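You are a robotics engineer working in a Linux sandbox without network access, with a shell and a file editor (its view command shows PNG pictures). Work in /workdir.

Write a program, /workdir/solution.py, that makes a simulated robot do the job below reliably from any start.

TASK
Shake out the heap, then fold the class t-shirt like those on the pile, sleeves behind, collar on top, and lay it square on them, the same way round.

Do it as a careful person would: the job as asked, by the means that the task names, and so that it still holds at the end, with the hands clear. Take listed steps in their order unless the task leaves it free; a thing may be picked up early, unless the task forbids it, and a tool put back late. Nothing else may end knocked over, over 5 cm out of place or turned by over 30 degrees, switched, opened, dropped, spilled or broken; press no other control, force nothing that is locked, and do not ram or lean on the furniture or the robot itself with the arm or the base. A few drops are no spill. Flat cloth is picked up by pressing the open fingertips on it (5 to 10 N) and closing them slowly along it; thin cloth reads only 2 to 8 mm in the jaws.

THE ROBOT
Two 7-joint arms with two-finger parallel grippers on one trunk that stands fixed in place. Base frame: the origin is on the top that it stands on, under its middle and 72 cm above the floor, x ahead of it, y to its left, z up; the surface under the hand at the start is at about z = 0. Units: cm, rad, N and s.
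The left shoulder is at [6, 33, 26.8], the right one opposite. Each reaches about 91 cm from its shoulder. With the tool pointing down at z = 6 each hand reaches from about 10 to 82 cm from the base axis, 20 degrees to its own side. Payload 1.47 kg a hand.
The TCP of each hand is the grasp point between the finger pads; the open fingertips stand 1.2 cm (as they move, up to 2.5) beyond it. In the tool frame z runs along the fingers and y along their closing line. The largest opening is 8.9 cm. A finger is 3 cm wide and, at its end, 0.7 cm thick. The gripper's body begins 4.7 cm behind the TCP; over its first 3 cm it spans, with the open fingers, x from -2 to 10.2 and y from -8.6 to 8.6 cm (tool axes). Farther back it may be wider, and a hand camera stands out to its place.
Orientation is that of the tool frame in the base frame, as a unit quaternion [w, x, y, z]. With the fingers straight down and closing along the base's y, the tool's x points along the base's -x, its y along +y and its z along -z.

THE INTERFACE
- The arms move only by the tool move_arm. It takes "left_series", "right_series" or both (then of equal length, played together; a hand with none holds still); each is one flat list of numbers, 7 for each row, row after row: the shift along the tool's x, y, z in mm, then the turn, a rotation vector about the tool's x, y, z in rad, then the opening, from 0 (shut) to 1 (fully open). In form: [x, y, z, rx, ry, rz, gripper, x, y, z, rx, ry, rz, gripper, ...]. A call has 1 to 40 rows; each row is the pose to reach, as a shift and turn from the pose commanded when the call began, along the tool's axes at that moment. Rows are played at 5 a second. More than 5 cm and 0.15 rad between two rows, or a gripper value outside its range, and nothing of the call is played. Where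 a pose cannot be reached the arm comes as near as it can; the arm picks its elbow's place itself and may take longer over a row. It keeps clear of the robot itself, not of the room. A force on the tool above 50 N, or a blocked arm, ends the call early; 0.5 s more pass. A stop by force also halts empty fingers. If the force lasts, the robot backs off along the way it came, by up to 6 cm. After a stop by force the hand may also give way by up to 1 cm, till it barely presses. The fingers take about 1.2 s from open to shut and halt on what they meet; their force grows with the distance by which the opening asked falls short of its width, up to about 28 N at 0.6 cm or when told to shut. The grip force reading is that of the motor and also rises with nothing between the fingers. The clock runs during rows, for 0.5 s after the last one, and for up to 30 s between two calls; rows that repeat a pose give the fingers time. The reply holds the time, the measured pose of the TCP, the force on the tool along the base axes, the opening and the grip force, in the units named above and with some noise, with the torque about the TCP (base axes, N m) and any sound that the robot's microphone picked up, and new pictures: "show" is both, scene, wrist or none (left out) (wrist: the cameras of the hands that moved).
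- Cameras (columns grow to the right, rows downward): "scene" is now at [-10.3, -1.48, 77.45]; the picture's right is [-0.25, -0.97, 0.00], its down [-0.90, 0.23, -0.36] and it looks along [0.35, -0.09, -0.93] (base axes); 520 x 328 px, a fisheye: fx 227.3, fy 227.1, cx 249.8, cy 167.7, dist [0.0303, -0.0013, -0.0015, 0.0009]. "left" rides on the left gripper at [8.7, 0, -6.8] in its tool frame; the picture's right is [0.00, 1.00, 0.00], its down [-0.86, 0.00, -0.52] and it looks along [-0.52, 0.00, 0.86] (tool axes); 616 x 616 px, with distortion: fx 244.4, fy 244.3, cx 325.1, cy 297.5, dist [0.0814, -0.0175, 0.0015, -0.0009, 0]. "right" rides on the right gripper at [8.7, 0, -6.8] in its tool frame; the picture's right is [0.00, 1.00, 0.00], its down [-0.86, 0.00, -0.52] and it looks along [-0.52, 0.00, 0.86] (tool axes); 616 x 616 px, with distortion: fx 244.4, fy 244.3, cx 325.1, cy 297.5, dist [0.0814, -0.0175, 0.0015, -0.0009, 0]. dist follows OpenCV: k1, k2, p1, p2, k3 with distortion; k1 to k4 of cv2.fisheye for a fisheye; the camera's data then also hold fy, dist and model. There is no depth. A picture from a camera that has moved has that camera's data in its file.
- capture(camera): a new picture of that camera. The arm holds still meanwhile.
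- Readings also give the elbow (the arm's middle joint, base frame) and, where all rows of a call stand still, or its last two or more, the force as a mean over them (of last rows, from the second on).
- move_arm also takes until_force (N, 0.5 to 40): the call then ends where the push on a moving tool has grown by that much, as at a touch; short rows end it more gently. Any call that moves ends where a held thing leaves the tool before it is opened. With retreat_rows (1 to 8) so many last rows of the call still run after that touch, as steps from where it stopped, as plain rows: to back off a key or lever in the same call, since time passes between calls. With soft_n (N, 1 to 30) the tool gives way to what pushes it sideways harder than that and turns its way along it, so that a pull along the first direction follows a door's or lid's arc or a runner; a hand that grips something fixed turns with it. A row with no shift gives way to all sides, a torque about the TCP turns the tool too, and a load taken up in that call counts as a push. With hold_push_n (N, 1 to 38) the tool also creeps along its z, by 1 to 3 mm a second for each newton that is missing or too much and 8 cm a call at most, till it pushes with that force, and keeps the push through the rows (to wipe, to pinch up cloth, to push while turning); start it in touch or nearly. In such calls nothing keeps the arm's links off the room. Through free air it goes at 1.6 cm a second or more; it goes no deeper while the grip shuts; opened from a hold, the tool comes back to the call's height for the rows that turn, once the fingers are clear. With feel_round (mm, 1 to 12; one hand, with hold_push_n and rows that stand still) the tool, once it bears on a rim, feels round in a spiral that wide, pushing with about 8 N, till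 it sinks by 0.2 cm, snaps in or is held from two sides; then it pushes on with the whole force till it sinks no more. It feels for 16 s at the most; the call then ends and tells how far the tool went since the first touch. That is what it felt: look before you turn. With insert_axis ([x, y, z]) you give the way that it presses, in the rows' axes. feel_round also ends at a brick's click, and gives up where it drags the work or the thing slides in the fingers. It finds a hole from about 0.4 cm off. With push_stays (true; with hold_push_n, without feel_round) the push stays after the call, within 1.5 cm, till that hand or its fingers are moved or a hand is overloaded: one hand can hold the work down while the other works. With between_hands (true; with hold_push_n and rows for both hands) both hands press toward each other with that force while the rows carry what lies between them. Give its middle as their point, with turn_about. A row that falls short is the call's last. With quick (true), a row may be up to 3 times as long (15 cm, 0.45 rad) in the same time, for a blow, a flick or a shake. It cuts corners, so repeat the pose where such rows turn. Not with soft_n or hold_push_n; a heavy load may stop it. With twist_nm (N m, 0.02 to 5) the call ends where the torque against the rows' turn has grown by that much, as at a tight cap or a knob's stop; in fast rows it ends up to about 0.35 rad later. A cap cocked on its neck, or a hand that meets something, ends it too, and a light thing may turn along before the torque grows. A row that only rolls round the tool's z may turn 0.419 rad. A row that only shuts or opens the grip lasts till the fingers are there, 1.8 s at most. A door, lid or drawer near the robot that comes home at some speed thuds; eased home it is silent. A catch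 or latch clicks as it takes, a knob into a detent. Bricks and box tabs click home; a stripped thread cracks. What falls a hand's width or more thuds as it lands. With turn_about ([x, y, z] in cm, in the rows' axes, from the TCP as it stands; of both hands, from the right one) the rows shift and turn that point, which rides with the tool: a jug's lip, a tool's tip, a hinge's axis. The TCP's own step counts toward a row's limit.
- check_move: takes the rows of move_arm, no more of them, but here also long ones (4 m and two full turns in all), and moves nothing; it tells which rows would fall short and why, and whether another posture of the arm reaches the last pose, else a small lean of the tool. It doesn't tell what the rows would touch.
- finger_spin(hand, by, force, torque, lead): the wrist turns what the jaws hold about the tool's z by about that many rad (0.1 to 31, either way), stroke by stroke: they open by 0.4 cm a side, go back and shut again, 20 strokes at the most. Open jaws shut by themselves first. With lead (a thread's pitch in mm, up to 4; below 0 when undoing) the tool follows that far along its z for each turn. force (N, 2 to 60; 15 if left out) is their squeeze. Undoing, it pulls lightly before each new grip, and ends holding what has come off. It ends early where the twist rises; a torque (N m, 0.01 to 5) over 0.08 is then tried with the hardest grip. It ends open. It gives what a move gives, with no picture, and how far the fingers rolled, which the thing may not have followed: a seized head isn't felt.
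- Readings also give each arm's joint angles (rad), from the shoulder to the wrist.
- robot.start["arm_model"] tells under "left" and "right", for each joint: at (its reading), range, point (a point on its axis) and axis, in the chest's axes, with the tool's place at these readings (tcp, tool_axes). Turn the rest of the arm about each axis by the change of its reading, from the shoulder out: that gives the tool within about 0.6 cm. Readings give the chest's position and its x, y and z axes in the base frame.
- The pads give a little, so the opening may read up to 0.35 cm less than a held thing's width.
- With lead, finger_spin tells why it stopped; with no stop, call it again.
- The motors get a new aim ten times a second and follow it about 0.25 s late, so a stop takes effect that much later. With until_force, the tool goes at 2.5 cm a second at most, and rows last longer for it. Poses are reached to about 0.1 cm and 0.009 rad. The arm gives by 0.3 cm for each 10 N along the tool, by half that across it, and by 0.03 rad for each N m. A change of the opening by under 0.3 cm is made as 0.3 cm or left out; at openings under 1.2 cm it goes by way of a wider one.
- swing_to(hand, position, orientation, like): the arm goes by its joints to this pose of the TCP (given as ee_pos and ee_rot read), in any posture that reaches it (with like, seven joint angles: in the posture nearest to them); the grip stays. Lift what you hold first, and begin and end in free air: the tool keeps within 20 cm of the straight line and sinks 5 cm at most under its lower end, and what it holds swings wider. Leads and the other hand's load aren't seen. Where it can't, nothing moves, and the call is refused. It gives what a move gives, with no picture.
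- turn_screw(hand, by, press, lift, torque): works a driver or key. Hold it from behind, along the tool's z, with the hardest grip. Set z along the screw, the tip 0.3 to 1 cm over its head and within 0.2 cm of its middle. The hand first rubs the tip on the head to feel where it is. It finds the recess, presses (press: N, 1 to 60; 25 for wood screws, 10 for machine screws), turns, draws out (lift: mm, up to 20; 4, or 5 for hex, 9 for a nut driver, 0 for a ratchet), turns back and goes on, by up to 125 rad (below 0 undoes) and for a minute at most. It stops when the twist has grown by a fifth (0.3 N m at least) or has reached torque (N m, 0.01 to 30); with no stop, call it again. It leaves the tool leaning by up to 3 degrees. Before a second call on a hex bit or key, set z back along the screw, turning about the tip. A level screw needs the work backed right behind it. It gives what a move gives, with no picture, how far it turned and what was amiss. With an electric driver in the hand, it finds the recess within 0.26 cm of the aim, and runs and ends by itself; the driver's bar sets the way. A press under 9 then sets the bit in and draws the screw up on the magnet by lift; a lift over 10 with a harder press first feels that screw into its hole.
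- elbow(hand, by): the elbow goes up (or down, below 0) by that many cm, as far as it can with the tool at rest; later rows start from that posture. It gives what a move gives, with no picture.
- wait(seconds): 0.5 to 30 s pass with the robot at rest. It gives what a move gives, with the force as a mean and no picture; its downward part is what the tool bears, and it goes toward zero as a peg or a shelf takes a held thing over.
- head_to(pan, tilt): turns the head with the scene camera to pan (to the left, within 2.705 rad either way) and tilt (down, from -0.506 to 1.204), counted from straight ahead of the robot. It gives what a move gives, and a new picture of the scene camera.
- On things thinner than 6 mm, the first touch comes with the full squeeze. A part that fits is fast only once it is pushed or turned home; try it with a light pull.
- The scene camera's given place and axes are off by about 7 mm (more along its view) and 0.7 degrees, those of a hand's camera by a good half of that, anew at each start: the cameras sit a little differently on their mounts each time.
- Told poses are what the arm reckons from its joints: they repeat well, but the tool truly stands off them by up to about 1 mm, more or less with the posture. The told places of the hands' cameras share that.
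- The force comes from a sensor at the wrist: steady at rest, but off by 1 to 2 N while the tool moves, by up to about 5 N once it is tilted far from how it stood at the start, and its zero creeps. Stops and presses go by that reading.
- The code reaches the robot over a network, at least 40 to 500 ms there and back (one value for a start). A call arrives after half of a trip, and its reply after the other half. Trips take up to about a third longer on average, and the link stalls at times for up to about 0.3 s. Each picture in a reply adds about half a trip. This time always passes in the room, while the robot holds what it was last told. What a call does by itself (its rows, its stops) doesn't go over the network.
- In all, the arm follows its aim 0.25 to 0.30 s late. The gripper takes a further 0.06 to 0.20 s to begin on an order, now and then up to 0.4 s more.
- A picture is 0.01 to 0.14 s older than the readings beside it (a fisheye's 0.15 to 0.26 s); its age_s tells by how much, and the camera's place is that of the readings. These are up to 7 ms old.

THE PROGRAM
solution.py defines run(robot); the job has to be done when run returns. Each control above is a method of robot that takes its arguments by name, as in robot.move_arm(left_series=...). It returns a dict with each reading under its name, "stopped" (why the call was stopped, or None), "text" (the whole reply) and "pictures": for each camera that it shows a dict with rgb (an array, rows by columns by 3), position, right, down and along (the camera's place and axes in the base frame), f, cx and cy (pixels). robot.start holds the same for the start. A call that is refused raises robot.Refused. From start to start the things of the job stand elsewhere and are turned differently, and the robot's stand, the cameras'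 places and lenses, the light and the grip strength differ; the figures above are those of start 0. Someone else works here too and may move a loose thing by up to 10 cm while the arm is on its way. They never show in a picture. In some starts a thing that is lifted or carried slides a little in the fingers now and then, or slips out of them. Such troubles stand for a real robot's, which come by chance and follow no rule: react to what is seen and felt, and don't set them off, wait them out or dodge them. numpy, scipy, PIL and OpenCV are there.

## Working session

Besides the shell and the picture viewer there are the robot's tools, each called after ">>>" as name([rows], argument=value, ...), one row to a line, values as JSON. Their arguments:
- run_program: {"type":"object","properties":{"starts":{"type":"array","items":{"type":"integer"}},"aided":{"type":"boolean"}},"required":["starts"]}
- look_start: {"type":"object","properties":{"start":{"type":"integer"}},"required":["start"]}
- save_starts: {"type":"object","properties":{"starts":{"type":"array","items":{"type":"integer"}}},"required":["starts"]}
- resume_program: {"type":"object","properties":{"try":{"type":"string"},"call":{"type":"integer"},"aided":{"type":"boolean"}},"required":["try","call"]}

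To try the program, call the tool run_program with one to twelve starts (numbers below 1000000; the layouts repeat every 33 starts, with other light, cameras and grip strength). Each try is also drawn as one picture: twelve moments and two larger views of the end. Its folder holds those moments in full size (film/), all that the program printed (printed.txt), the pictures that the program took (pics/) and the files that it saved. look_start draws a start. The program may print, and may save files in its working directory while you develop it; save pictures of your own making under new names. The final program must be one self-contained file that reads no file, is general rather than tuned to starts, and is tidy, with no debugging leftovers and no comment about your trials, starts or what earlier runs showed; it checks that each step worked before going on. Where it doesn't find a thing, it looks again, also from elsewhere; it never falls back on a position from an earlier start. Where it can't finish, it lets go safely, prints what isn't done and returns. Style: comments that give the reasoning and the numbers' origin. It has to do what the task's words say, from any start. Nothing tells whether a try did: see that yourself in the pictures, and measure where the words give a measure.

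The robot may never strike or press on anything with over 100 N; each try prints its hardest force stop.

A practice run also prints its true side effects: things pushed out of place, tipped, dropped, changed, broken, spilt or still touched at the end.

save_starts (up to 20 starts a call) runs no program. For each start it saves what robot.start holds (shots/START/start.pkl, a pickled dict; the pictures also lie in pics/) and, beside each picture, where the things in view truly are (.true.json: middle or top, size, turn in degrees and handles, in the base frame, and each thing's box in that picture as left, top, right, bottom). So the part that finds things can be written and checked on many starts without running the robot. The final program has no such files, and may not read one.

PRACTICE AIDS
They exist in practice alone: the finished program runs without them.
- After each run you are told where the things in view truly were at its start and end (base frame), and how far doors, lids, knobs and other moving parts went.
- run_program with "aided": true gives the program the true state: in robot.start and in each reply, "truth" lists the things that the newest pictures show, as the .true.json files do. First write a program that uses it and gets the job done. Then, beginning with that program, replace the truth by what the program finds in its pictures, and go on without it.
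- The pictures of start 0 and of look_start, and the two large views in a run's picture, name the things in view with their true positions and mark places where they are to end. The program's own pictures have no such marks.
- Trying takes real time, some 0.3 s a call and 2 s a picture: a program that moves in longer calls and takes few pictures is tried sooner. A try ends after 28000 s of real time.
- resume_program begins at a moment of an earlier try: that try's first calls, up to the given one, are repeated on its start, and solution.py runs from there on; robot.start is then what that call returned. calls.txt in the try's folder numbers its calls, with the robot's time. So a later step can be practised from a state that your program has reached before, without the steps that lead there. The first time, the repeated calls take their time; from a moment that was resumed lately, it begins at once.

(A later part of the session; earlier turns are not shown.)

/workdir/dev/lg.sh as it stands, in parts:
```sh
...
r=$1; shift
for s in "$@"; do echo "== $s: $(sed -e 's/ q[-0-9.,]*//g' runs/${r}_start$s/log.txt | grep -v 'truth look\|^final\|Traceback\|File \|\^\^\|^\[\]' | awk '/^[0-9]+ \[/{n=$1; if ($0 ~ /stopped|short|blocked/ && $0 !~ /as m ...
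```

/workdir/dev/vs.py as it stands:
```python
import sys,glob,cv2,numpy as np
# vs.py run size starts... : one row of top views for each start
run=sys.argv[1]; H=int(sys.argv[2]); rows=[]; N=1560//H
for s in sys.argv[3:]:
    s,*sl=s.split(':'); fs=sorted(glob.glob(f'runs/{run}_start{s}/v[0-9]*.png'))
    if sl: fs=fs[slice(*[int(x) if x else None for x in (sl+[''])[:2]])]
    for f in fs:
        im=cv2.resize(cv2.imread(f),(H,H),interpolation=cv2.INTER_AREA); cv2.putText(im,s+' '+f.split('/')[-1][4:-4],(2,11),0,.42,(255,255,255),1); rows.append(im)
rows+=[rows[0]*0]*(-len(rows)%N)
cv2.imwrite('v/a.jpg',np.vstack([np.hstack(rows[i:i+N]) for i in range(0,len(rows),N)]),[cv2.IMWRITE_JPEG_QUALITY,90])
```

View /workdir/v/a.jpg

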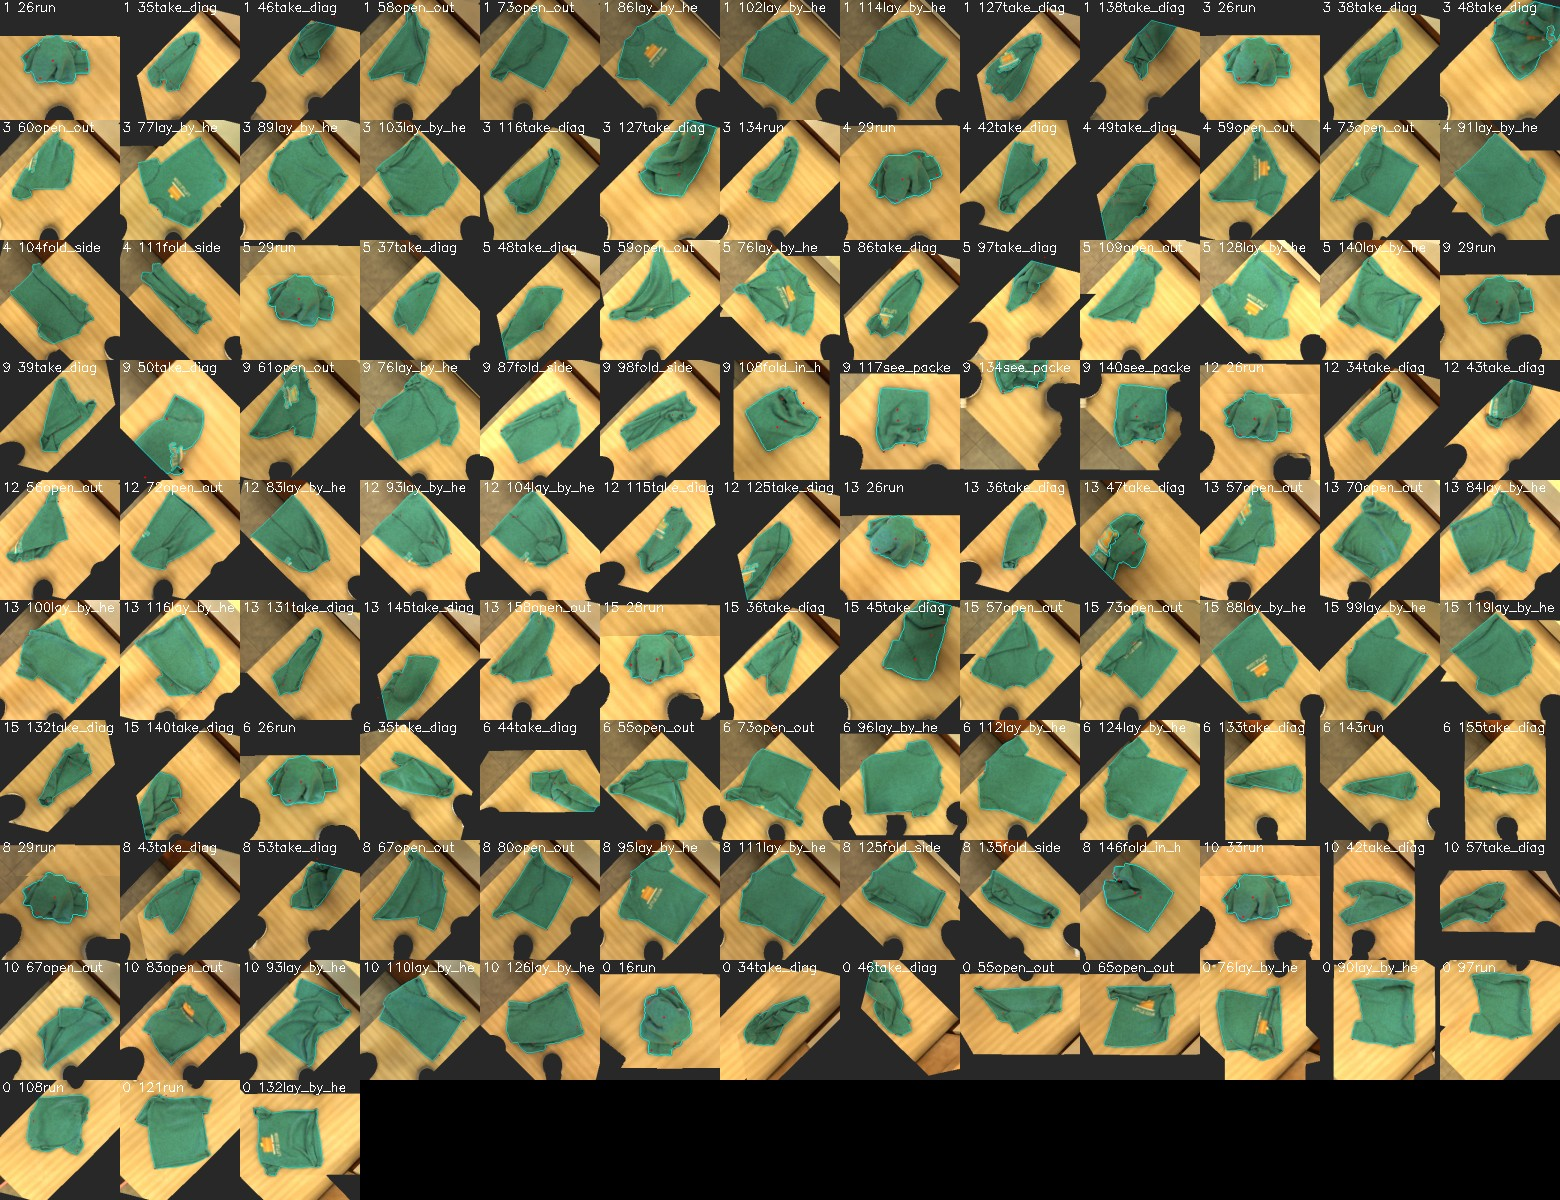

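```bash
cd /workdir; python3 dev/vs.py 012 312 4:4:8 9:3:11 8:6:10 1:4:8; grep -v '^[0-9]' runs/012_start9/log.txt | grep truth | sed -n '5,12p' | cut -c1-260
```

```text
   truth look own [[11.6, 11.6, 0.2], [36.1, 24.1, -1.5], [54.4, -0.7, 0.9], [23.2, -16.3, 0.1]] neck [45.3, -15.5, 0.2] open 0.89 top 3.6 corners [[33.6, 25.0, 0.0], [10.5, 11.1, 0.2], [30.1, -21.9, 0.3], [57.6, 0.5, 0.6]]
   truth look own [[11.4, 11.8, 0.2], [28.0, 20.8, 1.7], [38.5, -9.7, 1.8], [23.2, -16.3, 0.1]] neck [45.3, -15.5, 0.2] open 0.65 top 4.4 corners [[28.6, 21.4, 1.1], [10.3, 11.3, 0.2], [27.7, -21.4, 0.3], [49.6, -13.9, 0.8]]
   truth look own [[18.4, 16.1, 1.4], [28.1, 21.0, 1.7], [38.8, -9.5, 1.4], [36.7, -6.3, 2.6]] neck [44.7, -15.5, 0.2] open 0.39 top 4.4 corners [[28.6, 21.5, 1.0], [17.9, 16.1, 2.3], [40.9, -19.8, 0.5], [49.3, -14.2, 0.8]]
   truth look own [[40.0, -21.2, 1.2], [45.9, -8.5, 4.2], [38.7, -9.7, 1.2], [36.8, -6.8, 2.5]] neck [44.6, -15.6, 0.2] open 0.22 top 5.8 corners [[42.0, 3.5, 2.0], [28.5, -3.1, 1.1], [39.6, -21.7, 0.2], [49.3, -14.1, 0.8]]
   truth look own [[8.9, 17.8, 1.2], [16.5, 6.3, 3.9], [19.4, 12.9, 1.3], [22.9, 13.2, 2.2]] neck [11.1, 11.0, 0.2] open 0.23 top 5.8 corners [[30.5, 18.2, 0.8], [8.6, 18.4, 0.2], [9.9, 6.2, 0.8], [28.7, 3.1, 2.0]]
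   truth look own [[1.7, 19.2, 1.1], [9.4, 7.9, 3.8], [12.3, 14.4, 1.3], [15.8, 14.7, 2.2]] neck [4.0, 12.4, 0.2] open 0.23 top 5.8 corners [[23.4, 19.9, 0.9], [1.4, 19.7, 0.2], [2.9, 7.5, 0.8], [21.8, 4.8, 2.0]]
   truth look own [[-17.0, 19.9, 1.1], [-9.8, 8.3, 3.8], [-6.5, 14.7, 1.2], [-3.0, 14.9, 2.2]] neck [-14.9, 13.0, 0.2] open 0.23 top 5.5 corners [[4.7, 19.8, 0.8], [-17.2, 20.5, 0.1], [-16.2, 8.2, 0.8], [2.5, 4.8, 2.1]]
```

View /workdir/v/a.jpg

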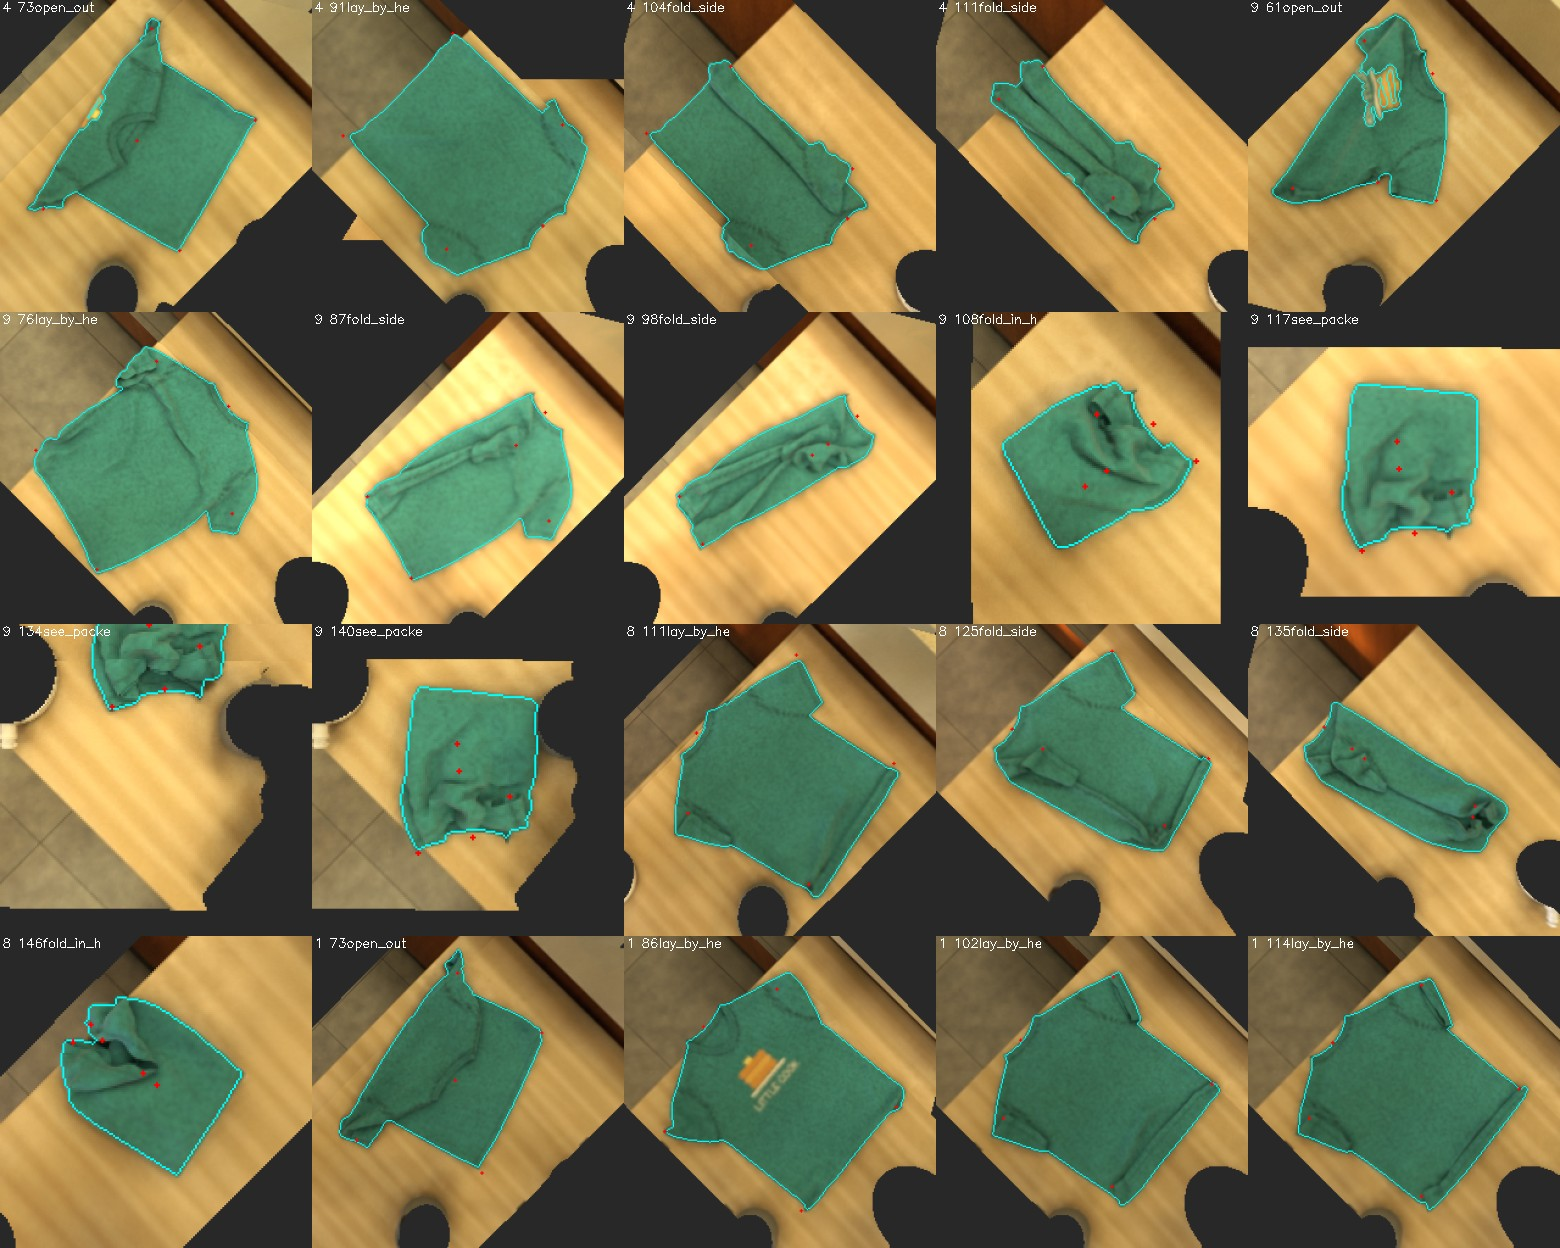

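```bash
cd /workdir; ls runs/010_start5 runs/010_start34 | tr '\n' ' '; for s in 1 3 4 5 6 8 9 12 13 15 34 35; do echo $s $(ls runs/010_start$s/v*.png | wc -l); done | tr '\n' ';'; grep -n 'fold_over' runs/012_start4/log.txt | sed -e 's/ q[-0-9.,]*//g' | cut -c1-200; grep 'truth look' runs/012_start4/log.txt | tail -4 | cut -c1-150; sed -n 1,200p old/src010/h_fold.py 2>/dev/null | head -80; ls old/src010
```

```text
runs/010_start34: calls.txt film film.png log.txt pics printed.txt solution.py state.pkl v01_28run.png v02_37take_.png v03_49take_.png v04_64open_.png v05_83run.png v06_97run.png  runs/010_start5: calls.txt film film.png log.txt pics printed.txt solution.py state.pkl v01_26run.png v02_37take_.png v03_49take_.png v04_63open_.png v05_78open_.png v06_95run.png v07_114run.png v08_132run.png v09_136run.png v10_147run.png v11_end.png 1 9;3 11;4 17;5 11;6 8;8 12;9 1;12 6;13 9;15 9;34 6;35 6;89:   room fold_over rl 18 1.3 lean0 0.06
93:95 [1056 t=218.2 c=12] pinch<fold_over L 54.8,0.3,-0.0,-0.8,0.0,-0.0 w0.28 F7 R 34.9,-22.1,0.1,2.4,0.0,0.0 w0.4 F7  
95:96 [1075 t=220.5 c=12] fold_over<fold_sides L 47.3,7.9,0.6,-0.8,0.5,-0.5 w0.28 F4 R 25.2,-12.9,0.7,2.4,0.5,-0.5 w0.4 F3  
96:97 [1099 t=223.2 c=12] let_go<fold_over L 43.7,11.7,6.5,-0.8,0.5,-0.5 w3.0 F-0 R 21.8,-9.4,6.9,2.4,0.5,-0.5 w3.0 F1  
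103:   room fold_over rl 24 0.2 lean0 0.28
106:107 [1208 t=248.0 c=14] pinch<fold_over L 35.0,20.5,0.0,-0.8,0.0,0.0 w0.33 F7 R 11.8,3.3,0.0,2.4,-0.2,0.2 w0.65 F7  
108:108 [1249 t=251.5 c=14] fold_over<fold_sides L 41.9,13.4,0.7,-0.8,-0.5,0.5 w0.33 F3 R 23.0,-8.7,0.7,2.3,-0.5,0.5 w0.33 F5  
109:109 [1284 t=254.3 c=14] let_go<fold_over L 45.4,9.9,6.8,-0.8,-0.5,0.5 w3.0 F-1 R 26.5,-12.4,6.6,2.3,-0.5,0.5 w3.05 F-1  
113:   room fold_over rl 21 1.1 lean0 0.27
117:115 [1501 t=286.3 c=15] pinch<fold_over L 44.4,16.7,-3.3,-0.7,0.2,-0.2 w0.28 F-0 R 50.9,10.8,-4.0,-0.8,-0.2,0.2 w0.0 F1  
120:118 [1626 t=298.5 c=15] pinch<fold_over L 44.8,16.3,-3.5,-0.7,0.2,-0.2 w0.28 F-0 R 49.4,10.4,-0.4,-0.8,-0.2,0.2 w0.2 F6  
122:119 [1695 t=305.2 c=15] fold_over<fold_in_half L 19.9,-9.7,4.7,-0.8,0.6,0.2 w0.28 F-0 R 26.5,-14.8,7.4,-0.7,0.0,0.7 w0.2 F-1  right hand out of reach, approached as far as the arm can: row 23 (row
131:    self.fold_over(frame, [(start, [length - HEM_SHORT - 2.5, start[1]]) for start in starts], 4.0, 0.1, 1.8, -1.6)
133:  File "solution.py", line 1308, in fold_over
   truth look own [[34.0, -28.7, 1.3], [7.3, -13.2, 0.2], [15.9, 14.7, 0.8], [52.8, -7.6, 0.7]] neck [29.8, -4.6, 0.6] open 0.69 top 3.4 corners [[54.
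   truth look own [[36.7, 25.1, -1.0], [57.7, 2.6, -1.9], [39.0, -20.0, 0.1], [13.4, 3.8, 0.7]] neck [18.3, -16.0, 0.2] open 0.9 top 3.0 corners [[36.
   truth look own [[36.4, 25.2, -1.3], [50.2, 8.1, 1.3], [29.3, -16.9, 0.6], [13.5, 3.8, 0.7]] neck [19.0, -16.0, 0.2] open 0.64 top 3.5 corners [[50.
   truth look own [[43.6, 17.0, 2.5], [50.3, 8.1, 0.9], [29.3, -16.1, 0.5], [23.3, -6.4, 1.7]] neck [19.1, -14.9, 0.2] open 0.35 top 4.1 corners [[50.
a_base.py
b_sight.py
c_room.py
d_hands.py
e_eyes.py
f_open.py
g_lay.py
```

```bash
cd /workdir; python3 dev/vs.py 010 260 34:-6 5:-6 15:-6 4:-6
```

```text
(no output)
```

View /workdir/v/a.jpg

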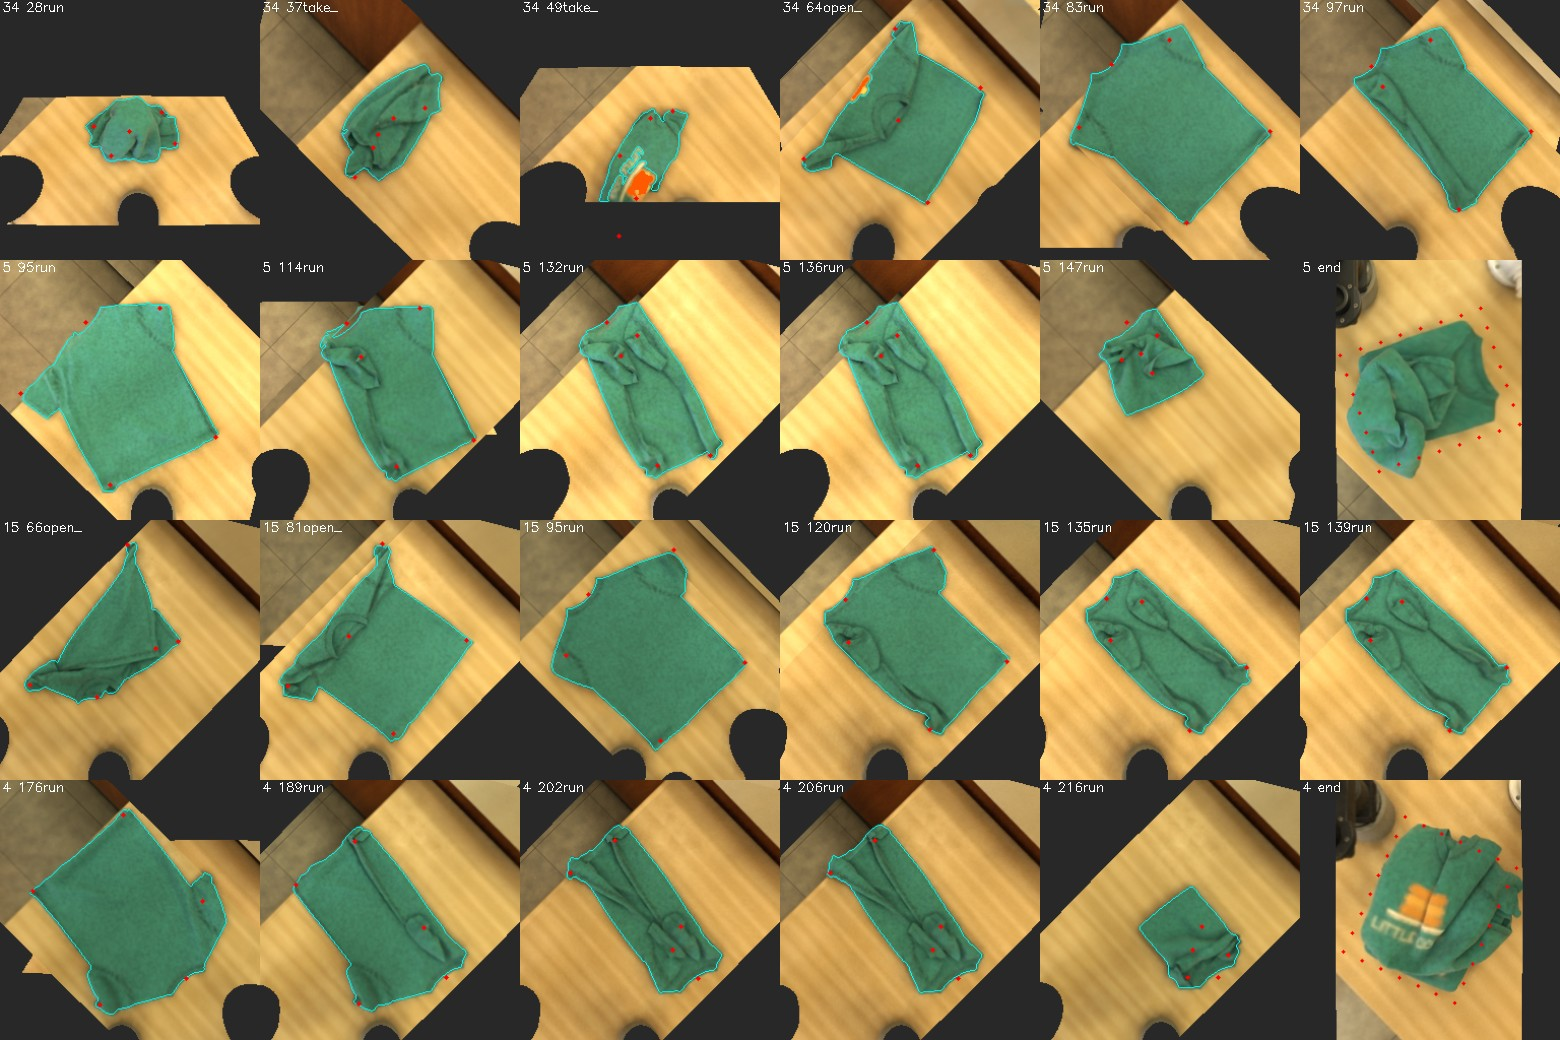

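```bash
cd /workdir; cat dev/e10.py | cut -c1-260 | sed -n 1,100p; grep -h '^pile\|variant\|V ' runs/010_start{4,5,15,34}/log.txt | cut -c1-200; sed -n '80,84p' runs/010_start34/calls.txt | cut -c1-150
```

```text
def _outline(pts, step=5):
    pts = np.array(pts, float); pts = np.r_[pts, pts[::-1] * [1, -1]]
    return np.concatenate([np.linspace(a, b, max(1, int(np.linalg.norm(b - a) / step)), endpoint=False) for a, b in zip(pts, np.roll(pts, -1, 0))])
def tipped(xy, z, turn, lean, opening=0.0):
    """Pose whose fingertips are at xy, z"""
    return Pose(at_height(xy, z + 0.2) - (TOUCH - 0.2) * tool_axes(turn, lean)[:, 2], turn, lean, opening)
def arc(j, h, start, end, quarter, lean, land):
    d = unit(end - start); L = np.linalg.norm(end - start); turn = j.facing(h, (start + end) / 2, heading(d) + quarter * np.pi / 2)
    return [tipped(start + d * L * (1 - np.cos(np.pi * s)) / 2, .42 * L * np.sin(np.pi * s) + land * s, turn, -d * lean * s) for s in (0, .2, .4, .6, .8, 1)]
def fold_over(j, moves, quarters, lean, span, inward, land=1.0, both=True):
    kinds = [(q, l, 1.6 * (q not in quarters) + 1.2 * (l != lean)) for q in (0, 1, 2, -1) for l in {lean, 0}]
    if both and len(moves) == 2:
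        options, costs = [], []
        for hs in (HANDS, HANDS[::-1]):
            for k0 in kinds:
                for k1 in kinds:
                    options.append({h: arc(j, h, *m, k[0], k[1], land) for h, m, k in zip(hs, moves, (k0, k1))}); costs.append(k0[2] + k1[2])
        o, room = j.choose(options, costs, enough=1.0)
        if room > -.5:
            LOG('   two hands, cost', costs[[x is o for x in options].index(True)])
            j.pinch({h: w[0] for h, w in o.items()}, span, inward); j.move(**{h: w[1:] for h, w in o.items()}, step=3); j.let_go(*HANDS, span=span); return
    for m in moves:
        options = [{h: arc(j, h, *m, k[0], k[1], land)} for h in HANDS for k in kinds]; costs = [k[2] for h in HANDS for k in kinds]
        o, room = j.choose(options, costs, enough=1.0); ((h, way),) = o.items(); LOG('   one hand, cost', costs[[x is o for x in options].index(True)])
        j.pinch({h: way[0]}, span, inward); j.move(**{h: way[1:]}, step=3); j.let_go(h, span=span)
def end_view(j, tag='end'):
    pile = j.pile
    hand, pose, _ = j.viewpoint(pile.frame.origin + 14 * along(np.arange(12) * np.pi / 6), HANDS, level=3.0)
    pic = j.photograph(hand, pose); snap(View([(pic, ())], pile.frame.origin, 8.0, half=20, cell=.125), tag, pile.frame.place(_outline([(-11.4, 0), (-11.4, 9.4), (11.4, 9.4), (11.4, 0)], 3)))
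    LOG([t for t in j.shot.get('truth', []) if 'teal' in t['name']])
def carry(j, edge, length, C):
    pile = j.pile; options = []; qs = (0, 2) if C == 1 else (1, -1); span = 6.0 if C == 1 else 3.0
    inset = 2.0 if C == 1 else 1.0
    p = edge.place([inset, 0]); H = 6.3; top = 11.2
    for h in HANDS:
        for t in qs:
            t0 = j.facing(h, p, edge.angle + t * np.pi / 2)
            up = [Pose(edge.place([a, 0, z]), t0) for a, z in ((inset, TOUCH), (inset + 3, 12), (length - 6, length + 1), (length - 4, length + 12))]
            for flip in (0, 1):
                t1 = j.facing(h, pile.frame.origin, pile.frame.angle + np.pi + t * np.pi / 2)
                ahead = along(pile.frame.angle); lean = 0.5 * flip * (C != 1)
                down = [tipped(pile.frame.place([a, 0]), H + z, t1, ahead * lean * s) for a, z, s in ((top + 2, length + 4, 0), (top, length - 1, 0), (0, length / 2 - 1, .5), (inset + 1 - top, 1.5, 1))]
                options.append({h: up + down})
    o, room = j.choose(options, [0 if np.any(next(iter(o.values()))[-1].lean) else 1.5 for o in options]); ((h, way),) = o.items()
    j.pinch({h: way[0]}, span); j.move(**{h: way[1:4]}, show='scene')
    oh = OTHER[h]
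    j.travel(height=38, **{h: way[4]}); j.call('head_to', pan=-2.4 if pile.frame.origin[0] < 0 else 0, tilt=1.2); j.move(**{h: way[5:]}, step=3, show='both')
    if C == 1:
        j.play({h: [j.pose(h).but(opening=o) for o in (0, 0, 1.5, 2.5, 3.5, 4.5, 5.5, 6.5)]}, hold_push_n=3); j.let_go(h, span=6.5)
    else: j.let_go(h)
    end_view(j)
@guarded
def run(robot):
    import os
    j = Layer(robot); sid = ident(robot); k = [1, 3, 4, 5, 9, 12, 13, 15, 6, 8, 34, 35].index(sid) if sid in [1, 3, 4, 5, 9, 12, 13, 15, 6, 8, 34, 35] else 0
    V = k % 4; C = (k // 4 + k) % 2
    heap = j.survey(); p = j.pile
    LOG('pile', F(p.frame.origin), F(np.degrees(p.frame.angle)), F([p.length, p.width, p.height]), 'variant', V, C, os.getcwd())
    j.plan_opening()
    cloth = np.r_[_outline([(2, 4), (4, 14), (8, 21), (15, 19), (15, 15), (39, 15)]), patch(5, 37, 9)]
    plans = {}
    for side, way in ((1, [(6, 47), (-2, 46), (1, 42), (19, 24), (39, 3.2)]), (-1, [(18, 47), (6, 44), (-4, 33), (-4, 29), (8, 22), (39, 3.2)])):
        stages = [pair(way, HEM / 2, side, IN_OR_OUT)] + [[{h: (np.array(w), t)} for h in HANDS for t in QUARTERS] for s in (1, -1) for w in ([(9, s * 19.5, 2.7), (9, 0, 3)], [(38, s * 14, 2.7), (38, s * 6, 3)])]
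        def cost(f):
            line = f.place([(-3, b) for b in np.linspace(-16, 16, 7)])
            return np.maximum(0, 1 - j.room.for_hanging(line).min(-1)) + (side < 0) * np.maximum(0, j.room.table.inside(line[..., 1:-1, :]).max(-1) + .5)
        f, m = j.room.best_frame(cloth, stages, j.zone, 20, enough=4, cost=cost); plans[side] = f, way; LOG('final', side, F(f.origin), F(np.degrees(wrap(f.angle))), round(m, 1), F(cost(f)))
    j.call('head_to', pan=0 if j.zone[0] > 0 else -2.7, tilt=1.2)
    view = j.look(heap, level=2.0); lays = 0
    for attempt in range(6):
        try:
            if view is None: view = j.look(j.zone + patch(-25, 25, 25))
            hem = j.find_hem(view.points)
            if not hem or lays > 2: view = j.open_out(view); hem = j.find_hem(view.points); lays = 0
            frame = j.lay_by_hem(view, hem, plans, view.area(view.orange() & view.mask) > 8); j.let_go(*HANDS); lays += 1
            area = frame.place(cloth); view = j.look(area); hem = j.find_hem(view.points)
            if not hem: LOG('no hem'); continue
            edge, width = hem; loc = edge.local(view.points); top = loc[:, 0].max(); up = view.area(view.orange() & view.mask)
            LOG('laid', F(frame.local(edge.origin)), F(np.degrees(wrap(edge.angle - frame.angle - np.pi))), 'width', F(width), 'top', F(top), 'span', F([loc[:, 1].min(), loc[:, 1].max()]), 'area', view.area(view.mask), 'print', up)
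            if up < 2 and top > 36: break
        except Setback as e:
            LOG('SETBACK', e); view = None
            if j.holding: j.let_go(*j.holding, rise=3)
    else: return
    pickle.dump(dict(table=vars(j.room.table), pile=(p.frame.origin, p.frame.angle, p.length, p.width, p.height), area=area, zone=j.zone), open('state.pkl', 'wb'))
    LOG('FLAT')
    W = 9.5; quarters, lean, span, both = [((1, -1), 0, 3, True), ((1, -1), .55, 2.2, True), ((0, 2), .7, 3, True), ((1, -1), .55, 3, False)][V]
    take = span / 2 + .5 if V != 2 else .8
    for s in (1, -1):
        tip, out = corner(view.points, along(edge.angle + s * (np.pi / 2 - .3))); a, b = edge.local(tip - 2.2 * out); b0 = width / 2 - (1.2 if V != 2 else 1.8)
        fold_over(j, [(edge.place([a, b]), edge.place([a, s * (2 * W + take) - b])), (edge.place([2.2, s * b0]), edge.place([2.2, s * (2 * W + take - b0)]))], quarters, lean, span, edge.place([20, 0]), both=both)
        j.look(area)
    view = j.look(area); loc = edge.local(view.points); a0 = np.percentile(loc[np.abs(loc[:, 1]) < 5, 0], .5); top = loc[:, 0].max(); e = 2 * (top - 22.5) - a0 - 1.5 - take - .7
    LOG('strip', F(box(view.points)[2:]))
    bs = (7, -7) if both else (0,)
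    fold_over(j, [(edge.place([a0 + 1.5, b]), edge.place([e, b])) for b in bs], quarters, lean, span, edge.place([20, 0]), land=2.0)
    view = j.look(area, level=1.5); loc = edge.local(view.points); a0 = np.percentile(loc[np.abs(loc[:, 1]) < 2, 0], .5)
    LOG('PACKET', F(box(view.points)[2:])); near = loc[loc[:, 0] < a0 + 8, 1]
    carry(j, Frame(edge.place([a0, (near.max() + near.min()) / 2]), edge.angle), loc[:, 0].max() - a0, C)
pile -18.0,-13.7 -24.4 21.4,17.8,6.5 variant 2 0 /workdir/runs/010_start4
pile -20.5,-14.1 -71.6 21.7,17.7,5.1 variant 3 1 /workdir/runs/010_start5
pile -15.8,-10.1 -49.8 21.6,17.8,5.2 variant 3 0 /workdir/runs/010_start15
pile -26.4,-18.1 -48.0 21.5,17.6,5.1 variant 2 0 /workdir/runs/010_start34
80 194.6 s move_arm
81 196.3 s swing_to
82 198.1 s move_arm
83 198.4 s capture
84 202.1 s move_arm
```

```bash
cd /workdir; ls runs/012_start9/pics | tail -22 | tr '\n' ' '; ls runs/012_start9/film; python3 - <<'P'
import cv2,glob,numpy as np
fs=sorted(glob.glob('/workdir/runs/012_start9/pics/*.png'))[-3:]
ims=[cv2.imread(f) for f in fs]; print(fs,[i.shape for i in ims])
ims=[cv2.resize(i,(int(i.shape[1]*520/i.shape[0]),520)) for i in ims]
cv2.imwrite('/workdir/v/a.jpg',np.hstack(ims))
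P
```

```text
124_right.json 124_right.png 137_left.json 137_left.png 138_scene.json 138_scene.png 147_right.json 147_right.png 160_left.json 160_left.png 162_left.json 162_left.png 166_left.json 166_left.png 172_left.json 172_left.png 181_left.json 181_left.png 181_right.json 181_right.png 181_scene.json 181_scene.png 00_0s.png
01_19s.png
02_36s.png
03_69s.png
04_89s.png
05_120s.png
06_142s.png
07_180s.png
08_216s.png
09_275s.png
10_313s.png
11_369s.png
['/workdir/runs/012_start9/pics/181_left.png', '/workdir/runs/012_start9/pics/181_right.png', '/workdir/runs/012_start9/pics/181_scene.png'] [(616, 616, 3), (616, 616, 3), (328, 520, 3)]
```

View /workdir/v/a.jpg

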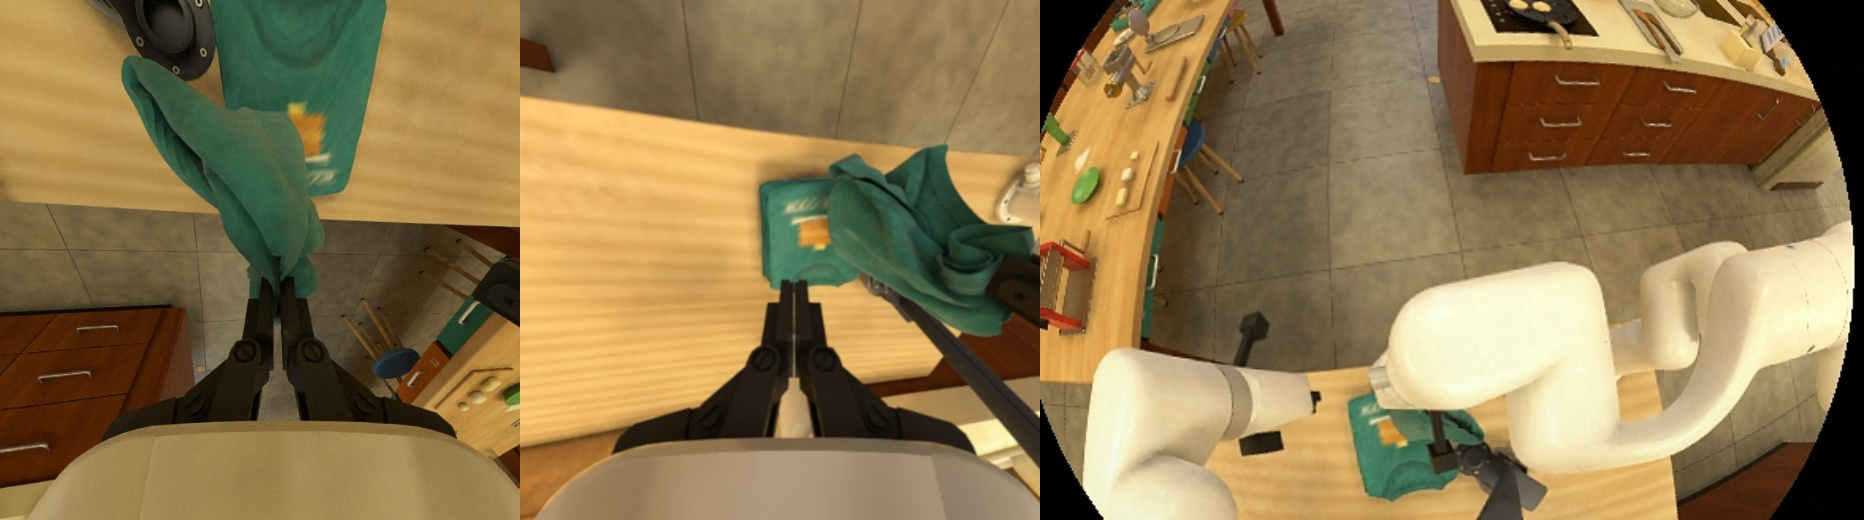

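```bash
cd /workdir; grep 'truth look' runs/012_start1/log.txt | sed -n '6,8p' | cut -c1-130; cat > dev/raw.py <<'P'
import sys,glob,cv2,numpy as np
# raw.py size dir:index ... : the teal part of hand pictures, enlarged
H=int(sys.argv[1]); ims=[]
for a in sys.argv[2:]:
    d,*ks=a.split(':'); fs=sorted(f for f in glob.glob(f'/workdir/runs/{d}/pics/*.png') if 'scene' not in f)
    for k in ks:
        f=fs[int(k)]; im=cv2.imread(f); b,g,r=[im[...,i].astype(float)+3 for i in range(3)]
        m=cv2.morphologyEx((np.log(r/g)<-.25).astype('u1'),cv2.MORPH_OPEN,np.ones((5,5))); n,l,st,_=cv2.connectedComponentsWithStats(m)
        x,y,w,h,_=st[1+np.argmax(st[1:,4])] if n>1 else (0,0,616,616,0); s=min(616,max(w,h)+24); x0=int(np.clip(x+w/2-s/2,0,616-s)); y0=int(np.clip(y+h/2-s/2,0,616-s))
        c=cv2.resize(im[y0:y0+s,x0:x0+s],(H,H),interpolation=cv2.INTER_CUBIC); c=np.clip(c*(135/np.median(g[m>0])) if m.any() else c,0,255).astype('u1')
        cv2.putText(c,d[:3]+d[9:]+' '+f.split('/')[-1][:-4],(2,12),0,.45,(255,255,255),1); ims.append(c)
N=min(len(ims),1560//H); ims+=[ims[0]*0]*(-len(ims)%N)
cv2.imwrite('/workdir/v/a.jpg',np.vstack([np.hstack(ims[i:i+N]) for i in range(0,len(ims),N)]),[1,88])
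P
ls runs/012_start1/pics runs/012_start4/pics runs/012_start9/pics runs/010_start4/pics | grep png | grep -v scene | tr '\n' ' '
```

```text
   truth look own [[4.9, -10.4, 0.2], [26.2, -30.0, 0.2], [50.5, -5.4, 0.5], [21.3, 17.6, 1.1]] neck [42.8, 9.5, 0.2] open 0.88 to
   truth look own [[31.1, -30.7, 1.1], [10.0, -10.2, 0.6], [24.0, 12.1, 1.1], [53.0, -10.4, 1.5]] neck [40.0, 8.6, 0.2] open 0.84 
   truth look own [[30.1, -29.7, 1.4], [8.1, -9.7, 0.7], [24.1, 13.3, 1.5], [51.2, -9.6, 1.7]] neck [39.5, 8.7, 0.5] open 0.84 top
000_left.png 000_right.png 009_left.png 011_left.png 024_right.png 027_right.png 033_right.png 035_right.png 055_left.png 071_right.png 086_left.png 089_left.png 107_left.png 110_left.png 124_left.png 127_left.png 136_left.png 149_left.png 163_right.png 177_left.png 180_left.png 196_left.png 209_left.png 213_right.png 226_left.png 228_left.png 240_right.png 242_right.png 244_right.png 246_right.png 257_left.png 267_right.png 270_right.png 000_left.png 000_right.png 009_left.png 011_left.png 022_right.png 025_right.png 031_right.png 043_right.png 058_left.png 072_left.png 074_left.png 089_left.png 093_left.png 107_left.png 109_left.png 126_left.png 129_left.png 139_left.png 143_left.png 158_right.png 170_left.png 000_left.png 000_right.png 009_left.png 011_left.png 023_right.png 026_right.png 032_right.png 034_right.png 052_left.png 062_right.png 075_left.png 091_left.png 093_left.png 111_left.png 115_right.png 127_right.png 130_right.png 139_right.png 000_left.png 000_right.png 010_left.png 012_left.png 021_right.png 024_right.png 026_right.png 028_right.png 034_left.png 049_left.png 064_right.png 079_left.png 094_left.png 098_left.png 111_right.png 124_right.png 137_left.png 147_right.png 160_left.png 162_left.png 166_left.png 172_left.png 181_left.png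 181_right.png 
```

```bash
cd /workdir; python3 - <<'P'
import glob
for d in ('012_start1','012_start4','012_start9','010_start4','012_start8'):
    fs=sorted(f.split('/')[-1][:-4] for f in glob.glob(f'/workdir/runs/{d}/pics/*.png') if 'scene' not in f); print(d,' '.join(f'{i}={f[:3]}' for i,f in enumerate(fs) if i>8))
P
python3 dev/raw.py 520 012_start1:14 012_start4:-2:-1 012_start9:-7 010_start4:-4:-3
```

```text
012_start1 9=072 10=074 11=089 12=093 13=107 14=109 15=126 16=129 17=139 18=143 19=158 20=170
012_start4 9=062 10=075 11=091 12=093 13=111 14=115 15=127 16=130 17=139
012_start9 9=049 10=064 11=079 12=094 13=098 14=111 15=124 16=137 17=147 18=160 19=162 20=166 21=172 22=181 23=181
010_start4 9=071 10=086 11=089 12=107 13=110 14=124 15=127 16=136 17=149 18=163 19=177 20=180 21=196 22=209 23=213 24=226 25=228 26=240 27=242 28=244 29=246 30=257 31=267 32=270
012_start8 9=053 10=066 11=082 12=084 13=098 14=101 15=116 16=119 17=136 18=138 19=152 20=154 21=165 22=178
```

```bash
cd /workdir; python3 dev/raw.py 520 012_start1:15 012_start4:15:17 012_start9:16 010_start4:26:28
```

```text
(no output)
```

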